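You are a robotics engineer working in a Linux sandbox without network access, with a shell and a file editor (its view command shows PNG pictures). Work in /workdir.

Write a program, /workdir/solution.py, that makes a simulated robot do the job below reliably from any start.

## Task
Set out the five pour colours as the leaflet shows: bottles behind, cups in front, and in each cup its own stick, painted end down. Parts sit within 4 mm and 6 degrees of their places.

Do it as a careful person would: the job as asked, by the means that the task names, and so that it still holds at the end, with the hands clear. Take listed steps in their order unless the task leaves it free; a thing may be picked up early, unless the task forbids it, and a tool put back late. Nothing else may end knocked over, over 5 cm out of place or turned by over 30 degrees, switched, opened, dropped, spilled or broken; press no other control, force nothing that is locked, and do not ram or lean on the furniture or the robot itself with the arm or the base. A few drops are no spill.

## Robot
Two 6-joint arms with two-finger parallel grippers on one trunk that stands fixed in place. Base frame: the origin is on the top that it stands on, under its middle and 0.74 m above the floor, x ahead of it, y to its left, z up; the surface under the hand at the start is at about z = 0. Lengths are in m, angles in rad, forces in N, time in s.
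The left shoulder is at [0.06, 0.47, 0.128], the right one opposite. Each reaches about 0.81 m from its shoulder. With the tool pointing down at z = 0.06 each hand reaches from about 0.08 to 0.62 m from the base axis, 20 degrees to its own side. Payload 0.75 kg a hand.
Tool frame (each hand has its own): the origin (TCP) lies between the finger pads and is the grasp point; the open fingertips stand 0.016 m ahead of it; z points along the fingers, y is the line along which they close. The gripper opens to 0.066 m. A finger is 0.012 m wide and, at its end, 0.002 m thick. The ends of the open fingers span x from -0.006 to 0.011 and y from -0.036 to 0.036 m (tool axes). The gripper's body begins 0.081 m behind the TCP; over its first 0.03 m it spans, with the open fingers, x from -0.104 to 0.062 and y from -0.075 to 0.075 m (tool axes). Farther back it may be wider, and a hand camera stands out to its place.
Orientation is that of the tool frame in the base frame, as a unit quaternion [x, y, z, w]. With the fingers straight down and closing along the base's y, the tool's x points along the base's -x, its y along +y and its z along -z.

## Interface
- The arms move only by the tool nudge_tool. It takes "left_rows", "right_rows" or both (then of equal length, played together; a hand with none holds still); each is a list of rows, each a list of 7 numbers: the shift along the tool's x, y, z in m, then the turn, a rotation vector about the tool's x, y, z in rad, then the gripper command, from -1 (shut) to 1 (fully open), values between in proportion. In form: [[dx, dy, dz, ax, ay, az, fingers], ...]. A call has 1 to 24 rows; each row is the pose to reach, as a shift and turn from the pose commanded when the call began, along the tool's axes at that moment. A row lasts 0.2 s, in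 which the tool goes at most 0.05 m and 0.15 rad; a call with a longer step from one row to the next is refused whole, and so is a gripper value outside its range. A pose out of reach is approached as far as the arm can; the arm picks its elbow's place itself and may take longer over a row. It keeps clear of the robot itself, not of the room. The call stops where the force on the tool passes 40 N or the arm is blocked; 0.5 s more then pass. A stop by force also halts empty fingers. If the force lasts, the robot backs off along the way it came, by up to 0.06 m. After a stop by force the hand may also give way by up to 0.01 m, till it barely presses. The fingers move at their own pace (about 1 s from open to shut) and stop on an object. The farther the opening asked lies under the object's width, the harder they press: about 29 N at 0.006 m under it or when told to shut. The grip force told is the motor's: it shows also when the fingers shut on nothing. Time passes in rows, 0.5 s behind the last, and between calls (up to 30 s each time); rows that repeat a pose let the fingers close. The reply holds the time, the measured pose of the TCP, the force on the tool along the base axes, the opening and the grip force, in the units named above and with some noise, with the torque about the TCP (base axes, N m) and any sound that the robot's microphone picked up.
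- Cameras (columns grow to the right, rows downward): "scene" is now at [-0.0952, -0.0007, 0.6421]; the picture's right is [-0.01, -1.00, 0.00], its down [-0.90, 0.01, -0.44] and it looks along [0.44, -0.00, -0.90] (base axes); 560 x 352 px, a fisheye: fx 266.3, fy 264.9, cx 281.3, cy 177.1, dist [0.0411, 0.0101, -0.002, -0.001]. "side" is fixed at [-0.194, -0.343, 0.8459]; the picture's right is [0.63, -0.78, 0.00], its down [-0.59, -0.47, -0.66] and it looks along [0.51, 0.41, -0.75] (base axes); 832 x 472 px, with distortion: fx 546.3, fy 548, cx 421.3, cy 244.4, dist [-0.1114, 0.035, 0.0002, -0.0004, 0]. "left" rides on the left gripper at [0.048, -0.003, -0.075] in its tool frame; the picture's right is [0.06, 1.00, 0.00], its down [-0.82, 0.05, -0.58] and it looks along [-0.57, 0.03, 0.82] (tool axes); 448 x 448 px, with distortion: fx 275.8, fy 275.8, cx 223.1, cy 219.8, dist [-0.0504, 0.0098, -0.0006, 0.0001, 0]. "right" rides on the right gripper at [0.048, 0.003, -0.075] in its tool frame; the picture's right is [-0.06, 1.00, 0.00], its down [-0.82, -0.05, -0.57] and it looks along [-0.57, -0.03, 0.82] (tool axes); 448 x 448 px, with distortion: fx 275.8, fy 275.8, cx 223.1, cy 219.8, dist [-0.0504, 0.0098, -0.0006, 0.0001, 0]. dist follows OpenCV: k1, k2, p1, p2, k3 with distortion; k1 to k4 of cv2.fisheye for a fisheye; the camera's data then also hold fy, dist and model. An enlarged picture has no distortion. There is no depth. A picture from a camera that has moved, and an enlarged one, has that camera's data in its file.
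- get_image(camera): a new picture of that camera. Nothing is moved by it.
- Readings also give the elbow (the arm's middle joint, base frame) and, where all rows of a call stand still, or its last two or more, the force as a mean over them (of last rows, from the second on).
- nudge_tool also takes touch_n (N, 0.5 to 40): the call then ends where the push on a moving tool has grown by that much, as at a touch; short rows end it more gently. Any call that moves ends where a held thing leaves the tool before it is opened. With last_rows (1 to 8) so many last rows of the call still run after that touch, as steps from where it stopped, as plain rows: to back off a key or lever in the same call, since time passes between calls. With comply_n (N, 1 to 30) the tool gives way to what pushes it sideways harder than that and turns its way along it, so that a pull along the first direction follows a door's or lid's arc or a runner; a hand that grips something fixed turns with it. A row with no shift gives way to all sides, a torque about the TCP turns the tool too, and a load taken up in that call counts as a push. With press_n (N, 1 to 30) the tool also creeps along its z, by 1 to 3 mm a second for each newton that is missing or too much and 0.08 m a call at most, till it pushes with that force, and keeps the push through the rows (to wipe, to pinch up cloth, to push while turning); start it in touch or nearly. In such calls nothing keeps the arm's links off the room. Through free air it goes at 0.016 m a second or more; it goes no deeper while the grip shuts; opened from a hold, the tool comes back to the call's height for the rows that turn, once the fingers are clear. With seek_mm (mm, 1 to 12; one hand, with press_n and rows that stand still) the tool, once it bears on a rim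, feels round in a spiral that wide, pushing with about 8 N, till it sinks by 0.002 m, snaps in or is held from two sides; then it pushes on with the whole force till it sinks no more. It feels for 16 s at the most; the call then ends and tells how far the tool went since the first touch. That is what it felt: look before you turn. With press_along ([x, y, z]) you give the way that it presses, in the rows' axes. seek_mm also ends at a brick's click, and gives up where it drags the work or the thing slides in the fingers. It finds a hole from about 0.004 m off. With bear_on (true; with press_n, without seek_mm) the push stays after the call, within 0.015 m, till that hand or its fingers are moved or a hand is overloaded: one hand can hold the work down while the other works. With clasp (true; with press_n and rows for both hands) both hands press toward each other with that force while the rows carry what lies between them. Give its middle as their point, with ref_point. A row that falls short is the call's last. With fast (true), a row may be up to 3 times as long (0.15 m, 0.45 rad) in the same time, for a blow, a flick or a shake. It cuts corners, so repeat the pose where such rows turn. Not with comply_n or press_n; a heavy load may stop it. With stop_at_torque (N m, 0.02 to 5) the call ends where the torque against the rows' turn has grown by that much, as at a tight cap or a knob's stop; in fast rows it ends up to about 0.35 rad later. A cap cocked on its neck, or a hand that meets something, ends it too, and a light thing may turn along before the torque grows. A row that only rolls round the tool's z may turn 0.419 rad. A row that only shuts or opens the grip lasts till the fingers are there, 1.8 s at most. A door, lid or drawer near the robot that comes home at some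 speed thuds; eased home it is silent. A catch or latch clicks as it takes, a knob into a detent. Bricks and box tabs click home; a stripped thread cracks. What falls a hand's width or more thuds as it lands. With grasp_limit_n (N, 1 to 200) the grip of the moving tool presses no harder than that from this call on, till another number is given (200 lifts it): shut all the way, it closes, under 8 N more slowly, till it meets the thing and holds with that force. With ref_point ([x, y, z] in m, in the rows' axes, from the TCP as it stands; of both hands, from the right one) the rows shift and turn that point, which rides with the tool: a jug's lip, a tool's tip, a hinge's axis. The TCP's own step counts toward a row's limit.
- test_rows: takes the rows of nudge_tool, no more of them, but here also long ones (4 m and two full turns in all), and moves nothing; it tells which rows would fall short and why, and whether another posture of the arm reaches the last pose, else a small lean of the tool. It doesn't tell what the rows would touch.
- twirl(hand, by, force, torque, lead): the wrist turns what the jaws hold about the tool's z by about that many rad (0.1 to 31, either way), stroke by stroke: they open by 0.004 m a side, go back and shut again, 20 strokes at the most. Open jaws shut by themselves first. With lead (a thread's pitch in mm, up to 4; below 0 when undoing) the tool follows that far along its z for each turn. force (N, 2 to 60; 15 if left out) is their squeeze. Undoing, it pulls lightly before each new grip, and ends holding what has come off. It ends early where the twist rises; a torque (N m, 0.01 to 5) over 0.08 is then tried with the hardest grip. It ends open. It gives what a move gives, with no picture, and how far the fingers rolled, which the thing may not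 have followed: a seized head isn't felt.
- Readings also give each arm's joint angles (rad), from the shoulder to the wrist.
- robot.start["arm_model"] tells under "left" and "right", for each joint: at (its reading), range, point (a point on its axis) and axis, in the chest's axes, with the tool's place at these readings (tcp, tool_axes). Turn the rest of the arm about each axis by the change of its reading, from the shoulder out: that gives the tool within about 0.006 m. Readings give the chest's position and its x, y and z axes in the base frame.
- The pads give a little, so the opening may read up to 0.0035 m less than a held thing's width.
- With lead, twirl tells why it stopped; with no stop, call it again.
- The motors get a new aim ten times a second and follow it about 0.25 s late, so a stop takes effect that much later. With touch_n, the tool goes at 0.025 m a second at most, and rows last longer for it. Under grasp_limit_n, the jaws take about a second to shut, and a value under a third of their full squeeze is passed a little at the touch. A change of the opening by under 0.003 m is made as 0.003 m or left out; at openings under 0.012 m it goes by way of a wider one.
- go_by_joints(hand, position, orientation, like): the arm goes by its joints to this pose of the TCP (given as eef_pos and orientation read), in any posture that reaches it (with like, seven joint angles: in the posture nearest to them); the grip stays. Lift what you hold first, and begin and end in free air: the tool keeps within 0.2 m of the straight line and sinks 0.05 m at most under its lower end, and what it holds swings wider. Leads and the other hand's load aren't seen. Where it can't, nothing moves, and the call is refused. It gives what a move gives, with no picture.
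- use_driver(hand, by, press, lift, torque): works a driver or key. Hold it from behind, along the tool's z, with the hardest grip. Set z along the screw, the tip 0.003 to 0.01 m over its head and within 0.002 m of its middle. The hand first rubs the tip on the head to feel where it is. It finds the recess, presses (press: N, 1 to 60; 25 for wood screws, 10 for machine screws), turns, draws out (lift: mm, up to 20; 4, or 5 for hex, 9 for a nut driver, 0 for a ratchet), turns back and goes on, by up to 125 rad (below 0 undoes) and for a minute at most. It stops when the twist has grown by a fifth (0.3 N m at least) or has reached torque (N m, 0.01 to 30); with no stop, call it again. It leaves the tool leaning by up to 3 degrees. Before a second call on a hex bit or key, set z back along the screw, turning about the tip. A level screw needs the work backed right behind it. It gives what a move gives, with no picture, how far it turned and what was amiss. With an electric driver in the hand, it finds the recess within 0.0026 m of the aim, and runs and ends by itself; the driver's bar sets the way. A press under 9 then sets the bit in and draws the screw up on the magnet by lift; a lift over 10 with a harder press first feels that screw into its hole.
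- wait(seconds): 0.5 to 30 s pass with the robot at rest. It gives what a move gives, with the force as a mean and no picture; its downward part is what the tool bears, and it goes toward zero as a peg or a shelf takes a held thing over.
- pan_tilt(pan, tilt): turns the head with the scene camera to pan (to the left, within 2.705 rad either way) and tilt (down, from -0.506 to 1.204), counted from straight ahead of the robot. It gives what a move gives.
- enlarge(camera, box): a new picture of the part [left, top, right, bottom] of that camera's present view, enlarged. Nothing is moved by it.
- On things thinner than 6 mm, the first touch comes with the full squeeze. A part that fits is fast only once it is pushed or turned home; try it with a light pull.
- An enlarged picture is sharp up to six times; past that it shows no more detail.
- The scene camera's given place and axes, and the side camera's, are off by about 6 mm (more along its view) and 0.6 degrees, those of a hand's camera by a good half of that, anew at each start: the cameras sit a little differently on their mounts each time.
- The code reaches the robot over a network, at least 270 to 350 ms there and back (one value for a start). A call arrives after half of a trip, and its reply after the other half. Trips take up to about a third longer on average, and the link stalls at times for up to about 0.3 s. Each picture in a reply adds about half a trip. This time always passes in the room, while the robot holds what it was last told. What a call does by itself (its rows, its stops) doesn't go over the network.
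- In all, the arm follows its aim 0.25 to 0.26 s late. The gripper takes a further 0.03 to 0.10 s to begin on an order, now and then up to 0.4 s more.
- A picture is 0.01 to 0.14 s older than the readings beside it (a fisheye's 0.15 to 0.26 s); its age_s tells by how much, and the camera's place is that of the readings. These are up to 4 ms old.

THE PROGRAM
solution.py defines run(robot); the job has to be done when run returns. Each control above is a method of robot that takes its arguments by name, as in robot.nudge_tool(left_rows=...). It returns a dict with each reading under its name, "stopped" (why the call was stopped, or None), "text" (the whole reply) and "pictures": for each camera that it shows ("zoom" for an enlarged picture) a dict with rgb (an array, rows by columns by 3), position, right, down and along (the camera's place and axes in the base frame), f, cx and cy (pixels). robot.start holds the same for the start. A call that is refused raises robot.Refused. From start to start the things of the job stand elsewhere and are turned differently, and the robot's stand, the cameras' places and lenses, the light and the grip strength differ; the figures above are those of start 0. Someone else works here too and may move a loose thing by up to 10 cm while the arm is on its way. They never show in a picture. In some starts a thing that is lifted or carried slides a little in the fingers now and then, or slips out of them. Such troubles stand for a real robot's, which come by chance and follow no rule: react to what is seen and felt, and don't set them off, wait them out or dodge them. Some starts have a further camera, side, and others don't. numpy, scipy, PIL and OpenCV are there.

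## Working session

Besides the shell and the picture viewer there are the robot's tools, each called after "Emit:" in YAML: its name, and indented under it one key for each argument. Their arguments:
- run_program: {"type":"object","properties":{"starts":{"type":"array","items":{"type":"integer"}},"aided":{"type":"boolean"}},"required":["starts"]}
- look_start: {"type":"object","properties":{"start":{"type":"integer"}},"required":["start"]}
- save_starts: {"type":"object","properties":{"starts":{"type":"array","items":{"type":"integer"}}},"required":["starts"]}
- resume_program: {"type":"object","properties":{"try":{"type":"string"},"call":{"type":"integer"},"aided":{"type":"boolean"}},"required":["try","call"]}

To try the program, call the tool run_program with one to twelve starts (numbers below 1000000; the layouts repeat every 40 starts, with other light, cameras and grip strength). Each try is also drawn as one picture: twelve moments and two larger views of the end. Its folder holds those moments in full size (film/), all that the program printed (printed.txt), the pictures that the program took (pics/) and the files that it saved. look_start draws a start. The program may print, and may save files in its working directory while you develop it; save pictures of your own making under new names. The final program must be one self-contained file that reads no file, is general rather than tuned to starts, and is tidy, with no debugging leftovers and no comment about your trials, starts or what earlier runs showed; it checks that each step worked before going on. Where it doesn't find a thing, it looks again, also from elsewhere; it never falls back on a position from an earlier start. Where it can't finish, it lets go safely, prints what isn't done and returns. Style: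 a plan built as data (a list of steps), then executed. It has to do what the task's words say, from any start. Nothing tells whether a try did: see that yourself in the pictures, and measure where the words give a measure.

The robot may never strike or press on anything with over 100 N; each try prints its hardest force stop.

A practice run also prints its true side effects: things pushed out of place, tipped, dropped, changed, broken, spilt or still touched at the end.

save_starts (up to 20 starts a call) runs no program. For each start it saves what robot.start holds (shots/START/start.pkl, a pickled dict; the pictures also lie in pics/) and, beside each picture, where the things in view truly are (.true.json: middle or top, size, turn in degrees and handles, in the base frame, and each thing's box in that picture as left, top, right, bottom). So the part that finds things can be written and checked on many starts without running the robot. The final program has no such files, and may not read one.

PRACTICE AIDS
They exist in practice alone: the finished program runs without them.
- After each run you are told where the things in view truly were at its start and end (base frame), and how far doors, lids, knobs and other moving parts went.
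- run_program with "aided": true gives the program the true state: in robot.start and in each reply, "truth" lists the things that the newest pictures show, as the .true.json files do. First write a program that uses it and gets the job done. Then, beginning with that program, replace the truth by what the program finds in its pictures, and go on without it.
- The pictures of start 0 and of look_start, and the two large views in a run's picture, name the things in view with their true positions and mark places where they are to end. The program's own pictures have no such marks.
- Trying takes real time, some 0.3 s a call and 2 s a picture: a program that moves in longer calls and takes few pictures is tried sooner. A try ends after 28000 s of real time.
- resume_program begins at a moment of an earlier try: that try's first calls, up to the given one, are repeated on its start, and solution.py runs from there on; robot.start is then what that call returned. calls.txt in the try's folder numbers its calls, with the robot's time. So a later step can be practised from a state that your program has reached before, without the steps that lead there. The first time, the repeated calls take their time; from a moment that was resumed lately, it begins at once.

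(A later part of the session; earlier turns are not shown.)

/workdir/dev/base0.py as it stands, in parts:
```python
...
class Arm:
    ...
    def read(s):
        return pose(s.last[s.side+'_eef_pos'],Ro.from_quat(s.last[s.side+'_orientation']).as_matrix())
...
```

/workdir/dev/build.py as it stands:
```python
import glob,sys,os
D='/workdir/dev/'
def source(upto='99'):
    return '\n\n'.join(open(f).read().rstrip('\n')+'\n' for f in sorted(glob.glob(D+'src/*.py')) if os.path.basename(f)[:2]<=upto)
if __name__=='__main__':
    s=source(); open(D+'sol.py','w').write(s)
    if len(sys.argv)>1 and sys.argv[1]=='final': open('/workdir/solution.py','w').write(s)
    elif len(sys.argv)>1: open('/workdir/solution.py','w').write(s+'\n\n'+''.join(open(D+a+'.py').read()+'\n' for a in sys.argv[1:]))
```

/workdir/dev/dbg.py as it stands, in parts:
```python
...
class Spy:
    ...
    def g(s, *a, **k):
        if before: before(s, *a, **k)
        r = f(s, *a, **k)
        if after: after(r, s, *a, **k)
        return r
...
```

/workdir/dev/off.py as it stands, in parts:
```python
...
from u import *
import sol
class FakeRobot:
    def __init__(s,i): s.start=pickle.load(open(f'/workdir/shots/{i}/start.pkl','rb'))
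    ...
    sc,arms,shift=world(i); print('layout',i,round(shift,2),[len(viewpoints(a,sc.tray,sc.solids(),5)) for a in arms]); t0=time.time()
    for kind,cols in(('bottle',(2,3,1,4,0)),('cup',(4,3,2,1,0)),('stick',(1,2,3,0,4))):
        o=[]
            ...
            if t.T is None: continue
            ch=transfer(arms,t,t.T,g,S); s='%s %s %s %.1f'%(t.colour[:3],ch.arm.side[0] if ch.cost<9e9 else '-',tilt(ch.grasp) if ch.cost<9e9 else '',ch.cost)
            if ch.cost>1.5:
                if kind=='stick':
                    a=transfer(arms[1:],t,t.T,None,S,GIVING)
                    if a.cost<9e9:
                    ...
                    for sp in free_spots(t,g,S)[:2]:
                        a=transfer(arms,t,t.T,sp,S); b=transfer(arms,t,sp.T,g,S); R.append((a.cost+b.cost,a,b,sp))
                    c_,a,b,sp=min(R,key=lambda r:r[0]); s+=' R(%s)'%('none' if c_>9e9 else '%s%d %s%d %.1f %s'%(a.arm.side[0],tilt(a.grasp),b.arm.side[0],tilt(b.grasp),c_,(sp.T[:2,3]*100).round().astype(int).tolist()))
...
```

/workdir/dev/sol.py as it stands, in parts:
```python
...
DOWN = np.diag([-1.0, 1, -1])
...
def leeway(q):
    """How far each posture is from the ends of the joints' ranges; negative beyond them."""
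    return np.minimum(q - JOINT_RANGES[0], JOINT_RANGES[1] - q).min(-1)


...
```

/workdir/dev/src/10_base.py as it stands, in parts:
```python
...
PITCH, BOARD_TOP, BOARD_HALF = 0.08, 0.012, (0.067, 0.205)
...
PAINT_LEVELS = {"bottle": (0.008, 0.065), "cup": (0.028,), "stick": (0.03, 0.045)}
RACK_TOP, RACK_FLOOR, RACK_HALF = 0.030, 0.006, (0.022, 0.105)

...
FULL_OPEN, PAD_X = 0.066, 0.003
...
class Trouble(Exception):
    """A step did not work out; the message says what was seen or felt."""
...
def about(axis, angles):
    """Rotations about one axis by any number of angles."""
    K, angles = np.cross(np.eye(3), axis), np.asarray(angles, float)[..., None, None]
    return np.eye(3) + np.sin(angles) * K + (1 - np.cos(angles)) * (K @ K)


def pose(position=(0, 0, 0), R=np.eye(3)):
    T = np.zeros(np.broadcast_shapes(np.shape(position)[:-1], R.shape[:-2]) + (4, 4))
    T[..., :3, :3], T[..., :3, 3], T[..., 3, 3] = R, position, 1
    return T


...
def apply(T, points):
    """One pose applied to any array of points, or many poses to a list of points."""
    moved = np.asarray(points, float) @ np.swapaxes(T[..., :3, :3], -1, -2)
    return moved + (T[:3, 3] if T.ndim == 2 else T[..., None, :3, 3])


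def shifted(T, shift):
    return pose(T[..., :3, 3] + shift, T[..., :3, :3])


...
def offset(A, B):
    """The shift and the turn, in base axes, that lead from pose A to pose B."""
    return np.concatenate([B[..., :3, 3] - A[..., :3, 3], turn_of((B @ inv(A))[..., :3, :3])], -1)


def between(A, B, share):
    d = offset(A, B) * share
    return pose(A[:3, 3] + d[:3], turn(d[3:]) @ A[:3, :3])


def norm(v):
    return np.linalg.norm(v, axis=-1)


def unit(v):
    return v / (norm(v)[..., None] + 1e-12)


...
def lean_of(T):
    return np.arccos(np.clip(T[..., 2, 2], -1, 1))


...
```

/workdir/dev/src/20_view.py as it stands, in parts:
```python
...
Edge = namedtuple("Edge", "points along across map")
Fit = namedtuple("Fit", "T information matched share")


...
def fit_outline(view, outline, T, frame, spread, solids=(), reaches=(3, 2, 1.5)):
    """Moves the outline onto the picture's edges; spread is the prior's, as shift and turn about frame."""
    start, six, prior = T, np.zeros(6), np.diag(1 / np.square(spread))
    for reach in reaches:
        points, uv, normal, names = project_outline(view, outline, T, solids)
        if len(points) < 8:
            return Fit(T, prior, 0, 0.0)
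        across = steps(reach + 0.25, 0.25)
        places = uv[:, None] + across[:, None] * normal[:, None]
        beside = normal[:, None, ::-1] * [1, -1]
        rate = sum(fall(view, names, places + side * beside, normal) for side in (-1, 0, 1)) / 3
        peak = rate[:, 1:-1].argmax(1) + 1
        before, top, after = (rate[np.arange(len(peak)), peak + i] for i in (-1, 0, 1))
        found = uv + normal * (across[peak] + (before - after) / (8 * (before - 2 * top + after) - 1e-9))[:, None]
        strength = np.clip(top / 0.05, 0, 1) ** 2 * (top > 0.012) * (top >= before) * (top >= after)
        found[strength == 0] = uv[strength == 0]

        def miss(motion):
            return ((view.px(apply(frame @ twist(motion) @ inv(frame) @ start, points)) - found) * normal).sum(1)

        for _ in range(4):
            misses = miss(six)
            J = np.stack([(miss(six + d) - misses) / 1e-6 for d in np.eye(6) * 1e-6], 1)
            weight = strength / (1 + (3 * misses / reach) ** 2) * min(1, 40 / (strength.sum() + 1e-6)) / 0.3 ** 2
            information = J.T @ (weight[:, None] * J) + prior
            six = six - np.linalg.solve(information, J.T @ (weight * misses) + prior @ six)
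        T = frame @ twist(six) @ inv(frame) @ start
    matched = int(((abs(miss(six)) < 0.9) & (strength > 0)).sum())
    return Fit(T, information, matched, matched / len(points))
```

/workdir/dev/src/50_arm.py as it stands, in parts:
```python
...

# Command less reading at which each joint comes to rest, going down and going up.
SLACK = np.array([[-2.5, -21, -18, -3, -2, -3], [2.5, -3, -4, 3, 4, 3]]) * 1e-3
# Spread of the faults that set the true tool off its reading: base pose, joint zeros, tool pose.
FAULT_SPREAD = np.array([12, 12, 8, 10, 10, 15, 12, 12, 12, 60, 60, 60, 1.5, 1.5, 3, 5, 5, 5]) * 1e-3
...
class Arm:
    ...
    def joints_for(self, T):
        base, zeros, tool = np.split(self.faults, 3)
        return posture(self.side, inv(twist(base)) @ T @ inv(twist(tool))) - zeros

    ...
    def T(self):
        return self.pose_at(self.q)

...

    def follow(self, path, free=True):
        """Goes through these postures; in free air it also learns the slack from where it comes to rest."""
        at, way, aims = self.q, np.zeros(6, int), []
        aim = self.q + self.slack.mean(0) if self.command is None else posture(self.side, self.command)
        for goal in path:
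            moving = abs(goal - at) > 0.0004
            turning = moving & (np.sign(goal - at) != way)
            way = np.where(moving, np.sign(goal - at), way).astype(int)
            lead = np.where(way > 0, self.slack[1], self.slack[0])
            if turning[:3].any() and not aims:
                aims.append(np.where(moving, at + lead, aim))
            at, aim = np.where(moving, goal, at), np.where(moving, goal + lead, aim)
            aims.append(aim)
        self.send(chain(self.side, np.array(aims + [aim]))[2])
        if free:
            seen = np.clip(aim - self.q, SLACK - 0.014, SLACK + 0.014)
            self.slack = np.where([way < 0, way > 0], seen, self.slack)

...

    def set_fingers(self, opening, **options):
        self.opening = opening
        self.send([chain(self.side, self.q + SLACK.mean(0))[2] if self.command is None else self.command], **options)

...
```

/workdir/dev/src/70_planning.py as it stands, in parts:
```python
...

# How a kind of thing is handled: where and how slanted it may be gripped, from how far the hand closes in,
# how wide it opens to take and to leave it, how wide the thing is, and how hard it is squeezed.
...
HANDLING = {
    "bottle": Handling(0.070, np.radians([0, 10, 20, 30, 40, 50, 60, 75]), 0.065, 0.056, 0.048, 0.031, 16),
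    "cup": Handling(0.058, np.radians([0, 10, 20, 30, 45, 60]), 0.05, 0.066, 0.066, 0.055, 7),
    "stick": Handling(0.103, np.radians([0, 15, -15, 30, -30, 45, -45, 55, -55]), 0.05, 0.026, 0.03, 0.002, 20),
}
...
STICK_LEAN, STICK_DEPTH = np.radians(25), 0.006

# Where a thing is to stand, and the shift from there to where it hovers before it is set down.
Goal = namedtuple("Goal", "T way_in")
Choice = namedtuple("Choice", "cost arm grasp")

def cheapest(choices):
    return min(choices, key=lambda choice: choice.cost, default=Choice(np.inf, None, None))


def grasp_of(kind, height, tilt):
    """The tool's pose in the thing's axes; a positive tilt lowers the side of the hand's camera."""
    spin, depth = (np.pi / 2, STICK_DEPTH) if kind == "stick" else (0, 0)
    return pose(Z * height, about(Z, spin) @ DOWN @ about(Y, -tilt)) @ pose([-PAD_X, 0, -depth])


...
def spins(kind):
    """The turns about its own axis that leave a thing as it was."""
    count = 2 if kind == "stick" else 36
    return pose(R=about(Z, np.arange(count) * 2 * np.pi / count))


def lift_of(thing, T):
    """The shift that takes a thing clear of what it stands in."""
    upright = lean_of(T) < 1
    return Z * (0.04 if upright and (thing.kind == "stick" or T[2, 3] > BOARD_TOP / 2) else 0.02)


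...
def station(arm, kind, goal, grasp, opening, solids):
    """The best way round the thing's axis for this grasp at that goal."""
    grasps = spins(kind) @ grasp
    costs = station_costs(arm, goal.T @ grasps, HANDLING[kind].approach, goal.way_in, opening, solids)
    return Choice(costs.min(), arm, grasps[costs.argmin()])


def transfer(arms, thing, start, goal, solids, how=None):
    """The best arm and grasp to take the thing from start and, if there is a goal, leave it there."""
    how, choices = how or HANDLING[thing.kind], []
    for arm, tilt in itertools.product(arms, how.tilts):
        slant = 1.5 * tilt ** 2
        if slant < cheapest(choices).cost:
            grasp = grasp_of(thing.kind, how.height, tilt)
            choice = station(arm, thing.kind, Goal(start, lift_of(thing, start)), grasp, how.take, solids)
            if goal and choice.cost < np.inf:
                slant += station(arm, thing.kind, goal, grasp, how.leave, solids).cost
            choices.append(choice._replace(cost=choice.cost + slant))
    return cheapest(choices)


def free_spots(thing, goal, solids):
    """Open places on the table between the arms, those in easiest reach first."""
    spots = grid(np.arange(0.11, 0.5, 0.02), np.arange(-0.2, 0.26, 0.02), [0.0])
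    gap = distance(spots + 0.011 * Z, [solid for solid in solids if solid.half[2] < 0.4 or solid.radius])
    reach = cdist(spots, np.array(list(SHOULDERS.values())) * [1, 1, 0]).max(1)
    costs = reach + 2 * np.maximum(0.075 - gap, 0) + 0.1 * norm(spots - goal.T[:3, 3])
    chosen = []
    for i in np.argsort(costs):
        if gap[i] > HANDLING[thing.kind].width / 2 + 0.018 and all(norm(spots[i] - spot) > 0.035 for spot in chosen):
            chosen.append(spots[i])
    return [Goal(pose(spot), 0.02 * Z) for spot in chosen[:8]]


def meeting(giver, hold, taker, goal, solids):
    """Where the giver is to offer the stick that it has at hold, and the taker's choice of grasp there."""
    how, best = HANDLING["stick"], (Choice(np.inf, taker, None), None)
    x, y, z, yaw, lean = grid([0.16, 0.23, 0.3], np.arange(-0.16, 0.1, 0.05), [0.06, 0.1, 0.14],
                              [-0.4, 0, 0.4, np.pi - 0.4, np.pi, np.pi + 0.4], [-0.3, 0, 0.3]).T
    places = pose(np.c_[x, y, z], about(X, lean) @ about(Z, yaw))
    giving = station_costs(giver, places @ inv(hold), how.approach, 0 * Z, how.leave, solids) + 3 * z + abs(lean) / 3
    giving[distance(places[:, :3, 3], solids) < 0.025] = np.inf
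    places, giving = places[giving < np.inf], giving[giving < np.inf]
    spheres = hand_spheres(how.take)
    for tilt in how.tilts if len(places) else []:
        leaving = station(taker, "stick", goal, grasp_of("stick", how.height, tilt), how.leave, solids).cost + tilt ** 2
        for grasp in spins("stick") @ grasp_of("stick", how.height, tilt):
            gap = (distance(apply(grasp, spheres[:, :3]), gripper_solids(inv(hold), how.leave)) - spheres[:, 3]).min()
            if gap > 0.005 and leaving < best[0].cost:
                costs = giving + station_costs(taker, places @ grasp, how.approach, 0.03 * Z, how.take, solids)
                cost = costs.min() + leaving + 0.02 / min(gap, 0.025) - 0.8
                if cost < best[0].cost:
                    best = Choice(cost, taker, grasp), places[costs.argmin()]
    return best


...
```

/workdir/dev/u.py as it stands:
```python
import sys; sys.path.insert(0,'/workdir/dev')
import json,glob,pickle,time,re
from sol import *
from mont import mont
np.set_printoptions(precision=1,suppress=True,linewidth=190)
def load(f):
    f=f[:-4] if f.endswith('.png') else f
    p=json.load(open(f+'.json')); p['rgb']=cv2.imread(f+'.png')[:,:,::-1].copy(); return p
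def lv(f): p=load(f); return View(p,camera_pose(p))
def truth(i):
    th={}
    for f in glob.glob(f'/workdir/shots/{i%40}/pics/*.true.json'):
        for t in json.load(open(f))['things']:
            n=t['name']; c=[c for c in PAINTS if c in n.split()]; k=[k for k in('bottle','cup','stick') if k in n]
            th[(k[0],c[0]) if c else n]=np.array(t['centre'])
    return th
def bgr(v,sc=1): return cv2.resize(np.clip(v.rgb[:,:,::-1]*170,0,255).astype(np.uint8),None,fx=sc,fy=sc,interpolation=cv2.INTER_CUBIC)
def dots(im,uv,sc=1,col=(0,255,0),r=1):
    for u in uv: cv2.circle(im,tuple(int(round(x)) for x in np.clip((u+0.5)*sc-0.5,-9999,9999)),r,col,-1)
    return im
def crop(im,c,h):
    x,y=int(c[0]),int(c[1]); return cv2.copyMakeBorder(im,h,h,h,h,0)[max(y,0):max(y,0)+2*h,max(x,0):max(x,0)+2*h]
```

```bash
cd /workdir/dev; python3 - <<'E'
def sub(f,a,b,n=1):
    s=open(f).read(); assert s.count(a)>=1,(f,a); open(f,'w').write(s.replace(a,b) if n==0 else s.replace(a,b,n))
def cut(f,a,b,new):
    s=open(f).read(); i=s.index(a); j=s.index(b,i) if b else len(s); open(f,'w').write(s[:i]+new+s[j:])
f='src/20_view.py'
sub(f,'''Fit = namedtuple("Fit", "T information matched share")
''','''

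class Fit(namedtuple("Fit", "T information matched visible")):
    @property
    def share(self):
        return self.matched / max(self.visible, 1)
''')
sub(f,'return Fit(T, prior, 0, 0.0)','return Fit(T, prior, 0, len(points))')
sub(f,'''    matched = int(((abs(miss(six)) < 0.9) & (strength > 0)).sum())
    return Fit(T, information, matched, matched / len(points))''','''    return Fit(T, information, int(((abs(miss(six)) < 0.9) & (strength > 0)).sum()), len(points))''')

f='src/50_arm.py'
sub(f,'''# Command less reading at which each joint comes to rest, going down and going up.
SLACK = np.array([[-2.5, -21, -18, -3, -2, -3], [2.5, -3, -4, 3, 4, 3]]) * 1e-3
''','''# Command less reading at which each joint comes to rest, going down and going up; and how far that may vary.
SLACK = np.array([[-2.5, -21, -18, -3, -2, -3], [2.5, -3, -4, 3, 4, 3]]) * 1e-3
SLACK_RANGE = np.array([14, 35, 35, 14, 20, 14]) * 1e-3
''')
sub(f,'''    def follow(self, path, free=True):
        """Goes through these postures; in free air it also learns the slack from where it comes to rest."""''','''    def follow(self, path, gain=1.0):
        """Goes through these postures, and learns the slack with that gain from where it comes to rest."""''')
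cut(f,'        if free:\n','    def set_fingers','''        seen = np.clip(aim - self.q, SLACK - SLACK_RANGE, SLACK + SLACK_RANGE)
        self.slack += gain * np.array([way < 0, way > 0]) * (seen - self.slack)

    def straight(self, start, end):
        gap = offset(start, end)
        n = int(max(norm(gap[:3]) / 0.007, norm(gap[3:]) / 0.06)) + 1
        path = self.joints_for(np.array([between(start, end, (i + 1) / n) for i in range(n)]))
        if leeway(path).min() < min(-0.12, leeway(self.q) - 0.01):
            raise Trouble(f"the {self.side} arm is at the end of its reach")
        return list(path)

    def run_up(self, T, onward):
        """Postures that bring the hand to T with every joint running as it will in going on from there."""
        goal = self.joints_for(T)
        run = self.joints_for(shifted(T, 0.008 * unit(onward))) - goal
        back = goal - np.copysign(np.maximum(abs(run), 0.004), run)
        return [back, back, *np.linspace(back, goal, 4)[1:]]

    def glide(self, T, gain=1.0):
        self.follow(self.straight(self.T, T), gain)

    def enter(self, start, end):
        """Goes from a pose at which it has settled straight on to another, where it may touch something."""
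        self.follow(self.run_up(start, (end - start)[:3, 3]) + self.straight(start, end), 0)

    def miss(self, T, point=np.zeros(3)):
        """How far that point of the tool is from where T would have it."""
        return apply(T, point) - apply(self.T, point)

    def is_at(self, T, onward, tolerance, point=np.zeros(3)):
        miss = self.miss(T, point)
        return norm(np.cross(miss, unit(onward))) < tolerance and norm(miss) < 2 * tolerance

    def settle(self, T, onward, tolerance, point=np.zeros(3), gains=(1, 0.6, 0.5)):
        """Comes to T in the direction onward, several times if need be, until it knows its slack there."""
        for gain in gains:
            self.follow(self.run_up(T, onward), gain)
            if self.is_at(T, onward, tolerance, point):
                return

''')

f='src/70_planning.py'
cut(f,'# How a kind of thing is handled','# Where a thing is to stand','''# How a thing is handled: at what height, how slanted, how turned and how deep in the fingers it may be gripped,
# from how far the hand closes in, how wide it opens to take and to leave it, how wide the grip and how hard.
Handling = namedtuple("Handling", "height tilts spin depth approach take leave width squeeze")
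STANDING = {
    "bottle": Handling(0.070, (0, 10, 20, 30, 40, 50, 60, 75), 0, 0, 0.065, 0.056, 0.048, 0.031, 16),
    "cup": Handling(0.058, (0, 10, 20, 30, 45, 60), 0, 0, 0.05, 0.066, 0.066, 0.051, 7),
    "stick": Handling(0.103, (0, 15, -15, 30, -30, 45, -45, 55, -55), 90, 0.006, 0.05, 0.026, 0.03, 0.002, 20),
}
LYING = {
    "bottle": STANDING["bottle"]._replace(height=0.06, tilts=(45, -45, 60, -60, 75, -75), depth=0.009),
    "cup": STANDING["cup"]._replace(tilts=(45, -45, 60, -60, 75, -75), depth=0.004),
    "stick": STANDING["stick"]._replace(height=0.09, tilts=(50, -50, 65, -65), spin=0, depth=0.016, take=0.034, width=0.013),
}
GIVING = STANDING["stick"]._replace(height=0.052, tilts=(66, -66, 74, -74))
TAKING = STANDING["stick"]._replace(height=0.107)

''')
sub(f,'''def grasp_of(kind, height, tilt):
    """The tool's pose in the thing's axes; a positive tilt lowers the side of the hand's camera."""
    spin, depth = (np.pi / 2, STICK_DEPTH) if kind == "stick" else (0, 0)
    return pose(Z * height, about(Z, spin) @ DOWN @ about(Y, -tilt)) @ pose([-PAD_X, 0, -depth])
''','''def handling(thing, T):
    return (STANDING if lean_of(T) < 0.8 else LYING)[thing.kind]


def grasp_of(how, tilt):
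    """The tool's pose in the thing's axes; a positive tilt lowers the side of the hand's camera."""
    R = about(Z, np.radians(how.spin)) @ DOWN @ about(Y, -np.radians(tilt))
    return pose(Z * how.height, R) @ pose([-PAD_X, 0, -how.depth])
''')
sub(f,'''    upright = lean_of(T) < 1
    return Z * (0.04 if upright and (thing.kind == "stick" or T[2, 3] > BOARD_TOP / 2) else 0.02)
''','''    on_tray = T[2, 3] > BOARD_TOP - 0.003
    if thing.kind == "stick":
        return Z * (0.08 if on_tray else 0.045)
    return Z * (0.045 if on_tray or lean_of(T) > 0.8 else 0.025)
''')
sub(f,'HANDLING[kind].approach','STANDING[kind].approach')
cut(f,'def transfer(','def free_spots','''def transfer(arms, thing, how, start, goal, solids):
    """The best arm and grasp to take the thing from start and, if there is a goal, leave it there."""
    choices = []
    for arm, tilt in itertools.product(arms, how.tilts):
        slant = 1.5 * np.radians(tilt) ** 2
        if slant < cheapest(choices).cost:
            grasp = grasp_of(how, tilt)
            choice = station(arm, thing.kind, Goal(start, lift_of(thing, start)), grasp, how.take, solids)
            if goal and choice.cost < np.inf:
                slant += station(arm, thing.kind, goal, grasp, how.leave, solids).cost
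            choices.append(choice._replace(cost=choice.cost + slant, how=how))
    return cheapest(choices)


''')
sub(f,'Choice = namedtuple("Choice", "cost arm grasp")','Choice = namedtuple("Choice", "cost arm grasp how", defaults=[None] * 3)')
sub(f,'default=Choice(np.inf, None, None)','default=Choice(np.inf)')
sub(f,'HANDLING[thing.kind].width / 2 + 0.018','STANDING[thing.kind].width / 2 + 0.02')
sub(f,'how, best = HANDLING["stick"], (Choice(np.inf, taker, None), None)','how, best = TAKING, (Choice(np.inf), None)')
sub(f,'''        leaving = station(taker, "stick", goal, grasp_of("stick", how.height, tilt), how.leave, solids).cost + tilt ** 2
        for grasp in spins("stick") @ grasp_of("stick", how.height, tilt):''','''        leaving = station(taker, "stick", goal, grasp_of(how, tilt), how.leave, solids).cost + np.radians(tilt) ** 2
        for grasp in spins("stick") @ grasp_of(how, tilt):''')
sub(f,'if gap > 0.005 and','if gap > 0.003 and')
sub(f,'Choice(cost, taker, grasp), places','Choice(cost, taker, grasp, how), places')
sub('src/10_base.py','RACK_TOP, RACK_FLOOR','''STICK_FOOT, STICK_LEAN = (0, -0.0115, 0.004), np.radians(25.5)
RACK_TOP, RACK_FLOOR''')
E
cat > off.py.new <<'E'
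E
python3 - <<'E'
s=open('/workdir/dev/off.py').read()
s=s.replace("transfer(arms,t,t.T,g,S)","transfer(arms,t,STANDING[kind],t.T,g,S)").replace("transfer(arms[1:],t,t.T,None,S,GIVING)","transfer(arms[1:],t,GIVING,t.T,None,S)").replace("transfer(arms,t,t.T,sp,S)","transfer(arms,t,STANDING[kind],t.T,sp,S)").replace("transfer(arms,t,sp.T,g,S)","transfer(arms,t,STANDING[kind],sp.T,g,S)").replace("(1,2,3,0,4)","(1,2,0,4,3)")
s=s.replace("    for kind,cols in((","    for kind,cols in((").replace("            ch=transfer(","            if 'S' in os.environ and kind!='stick': t.T=g.T; continue\n            ch=transfer(").replace("import sol\n","import sol,os\n")
open('/workdir/dev/off.py','w').write(s)
E
rm off.py.new; cd /workdir/dev; python3 build.py; S=1 python3 off.py 0 6 2 9 | grep -v '^ *$'
```

```text
layout 0 0.0 [5, 5]
   tea l 15 1.6 H none | vio -  inf H(66 2.7 30 2.1 [30, -11, 6]) | cop l -45 2.8 H(66 2.7 30 1.4 [30, -11, 6]) | gol l 45 3.2 H(66 5.3 30 2.0 [30, -11, 6]) | ber l -30 1.9 H(66 5.3 30 2.0 [30, -11, 6])
   t 4.8
layout 6 -0.05 [5, 5]
   tea l -30 2.0 H none | vio -  inf H(66 2.7 30 2.1 [16, 9, 6]) | cop -  inf H(66 2.7 30 1.5 [16, 9, 6]) | gol r 30 2.0 H(66 5.3 30 2.0 [16, 9, 6]) | ber l -45 2.4 H(66 5.3 30 2.0 [16, 9, 6])
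   t 4.4
layout 2 -0.1 [5, 5]
   tea l -45 2.6 H none | vio -  inf H(66 2.7 30 2.0 [16, 9, 6]) | cop -  inf H(66 2.7 -30 1.6 [30, 9, 10]) | gol r 15 1.7 H(66 5.3 30 2.0 [16, 9, 6]) | ber -  inf H(66 5.3 30 2.0 [16, 9, 6])
   t 3.5
layout 9 -0.1 [5, 5]
   tea l -45 2.6 H none | vio -  inf H(66 2.7 30 2.0 [16, 9, 6]) | cop -  inf H(66 2.7 -30 1.6 [30, 9, 10]) | gol r 15 1.7 H(66 5.3 30 2.0 [16, 9, 6]) | ber -  inf H(66 5.3 30 2.0 [16, 9, 6])
   t 3.7
```

```bash
cd /workdir/dev; for h in 0.056 0.059; do sed -i "s/^GIVING = .*/GIVING = STANDING[\"stick\"]._replace(height=$h, tilts=(62, -62, 66, -66, 74, -74))/" src/70_planning.py; python3 build.py; S=1 python3 off.py 0 6 2 | grep tea; done
```

```text
   tea l 15 1.6 H none | vio -  inf H(62 2.2 -30 2.4 [30, 9, 14]) | cop l -45 2.8 H(62 2.2 30 1.7 [30, -11, 6]) | gol l 45 3.2 H(62 2.5 30 2.3 [30, -11, 6]) | ber l -30 1.9 H(62 2.5 30 2.4 [30, -11, 6])
   tea l -30 2.0 H none | vio -  inf H(62 2.2 30 2.4 [16, 9, 6]) | cop -  inf H(62 2.2 30 1.9 [16, 9, 6]) | gol r 30 2.0 H(62 2.5 30 2.4 [16, 9, 6]) | ber l -45 2.4 H(62 2.5 30 2.4 [16, 9, 6])
   tea l -45 2.6 H none | vio -  inf H(62 2.2 30 2.4 [16, 9, 6]) | cop -  inf H(62 2.2 -30 1.9 [30, 9, 10]) | gol r 15 1.7 H(62 2.5 30 2.4 [16, 9, 6]) | ber -  inf H(62 2.5 30 2.4 [16, 9, 6])
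   tea l 15 1.6 H none | vio -  inf H(62 2.1 -30 2.7 [30, 9, 14]) | cop l -45 2.8 H(62 2.1 30 2.0 [30, -11, 6]) | gol l 45 3.2 H(62 2.3 30 2.6 [30, -11, 6]) | ber l -30 1.9 H(62 2.3 30 2.7 [30, -11, 6])
   tea l -30 2.0 H none | vio -  inf H(62 2.1 30 2.7 [16, 9, 6]) | cop -  inf H(62 2.1 30 2.2 [16, 9, 6]) | gol r 30 2.0 H(62 2.3 30 2.7 [16, 9, 6]) | ber l -45 2.4 H(62 2.3 30 2.7 [16, 9, 6])
   tea l -45 2.6 H none | vio -  inf H(62 2.1 30 2.7 [16, 9, 6]) | cop -  inf H(62 2.1 -30 2.2 [30, 9, 10]) | gol r 15 1.7 H(62 2.3 30 2.6 [16, 9, 6]) | ber -  inf H(62 2.3 30 2.7 [16, 9, 6])
```

```bash
cd /workdir/dev; for h in 0.056 0.058; do sed -i "s/^GIVING = .*/GIVING = STANDING[\"stick\"]._replace(height=$h, tilts=(66, -66, 74, -74))/" src/70_planning.py; python3 build.py; S=1 python3 off.py 0 6 2 | grep tea; done
```

```text
   tea l 15 1.6 H none | vio -  inf H(66 2.5 30 2.3 [30, -11, 6]) | cop l -45 2.8 H(66 2.5 30 1.6 [30, -11, 6]) | gol l 45 3.2 H(66 3.7 30 2.2 [30, -11, 6]) | ber l -30 1.9 H(66 3.7 30 2.2 [30, -11, 6])
   tea l -30 2.0 H none | vio -  inf H(66 2.5 30 2.3 [23, -11, 6]) | cop -  inf H(66 2.5 30 1.7 [23, -11, 6]) | gol r 30 2.0 H(66 3.7 30 2.2 [23, -11, 6]) | ber l -45 2.4 H(66 3.7 30 2.2 [23, -11, 6])
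   tea l -45 2.6 H none | vio -  inf H(66 2.5 30 2.3 [16, 9, 6]) | cop -  inf H(66 2.5 -30 1.8 [30, 9, 10]) | gol r 15 1.7 H(66 3.7 30 2.2 [16, 9, 6]) | ber -  inf H(66 3.7 30 2.2 [16, 9, 6])
   tea l 15 1.6 H none | vio -  inf H(66 2.4 30 2.4 [30, -11, 6]) | cop l -45 2.8 H(66 2.4 30 1.7 [30, -11, 6]) | gol l 45 3.2 H(66 3.3 30 2.3 [30, -11, 6]) | ber l -30 1.9 H(66 3.3 30 2.4 [30, -11, 6])
   tea l -30 2.0 H none | vio -  inf H(66 2.4 30 2.4 [23, -11, 6]) | cop -  inf H(66 2.4 30 1.9 [23, -11, 6]) | gol r 30 2.0 H(66 3.3 30 2.4 [23, -11, 6]) | ber l -45 2.4 H(66 3.3 30 2.4 [23, -11, 6])
   tea l -45 2.6 H none | vio -  inf H(66 2.4 30 2.4 [16, 9, 6]) | cop -  inf H(66 2.4 -30 1.9 [30, 9, 10]) | gol r 15 1.7 H(66 3.3 30 2.4 [16, 9, 6]) | ber -  inf H(66 3.3 30 2.4 [16, 9, 6])
```

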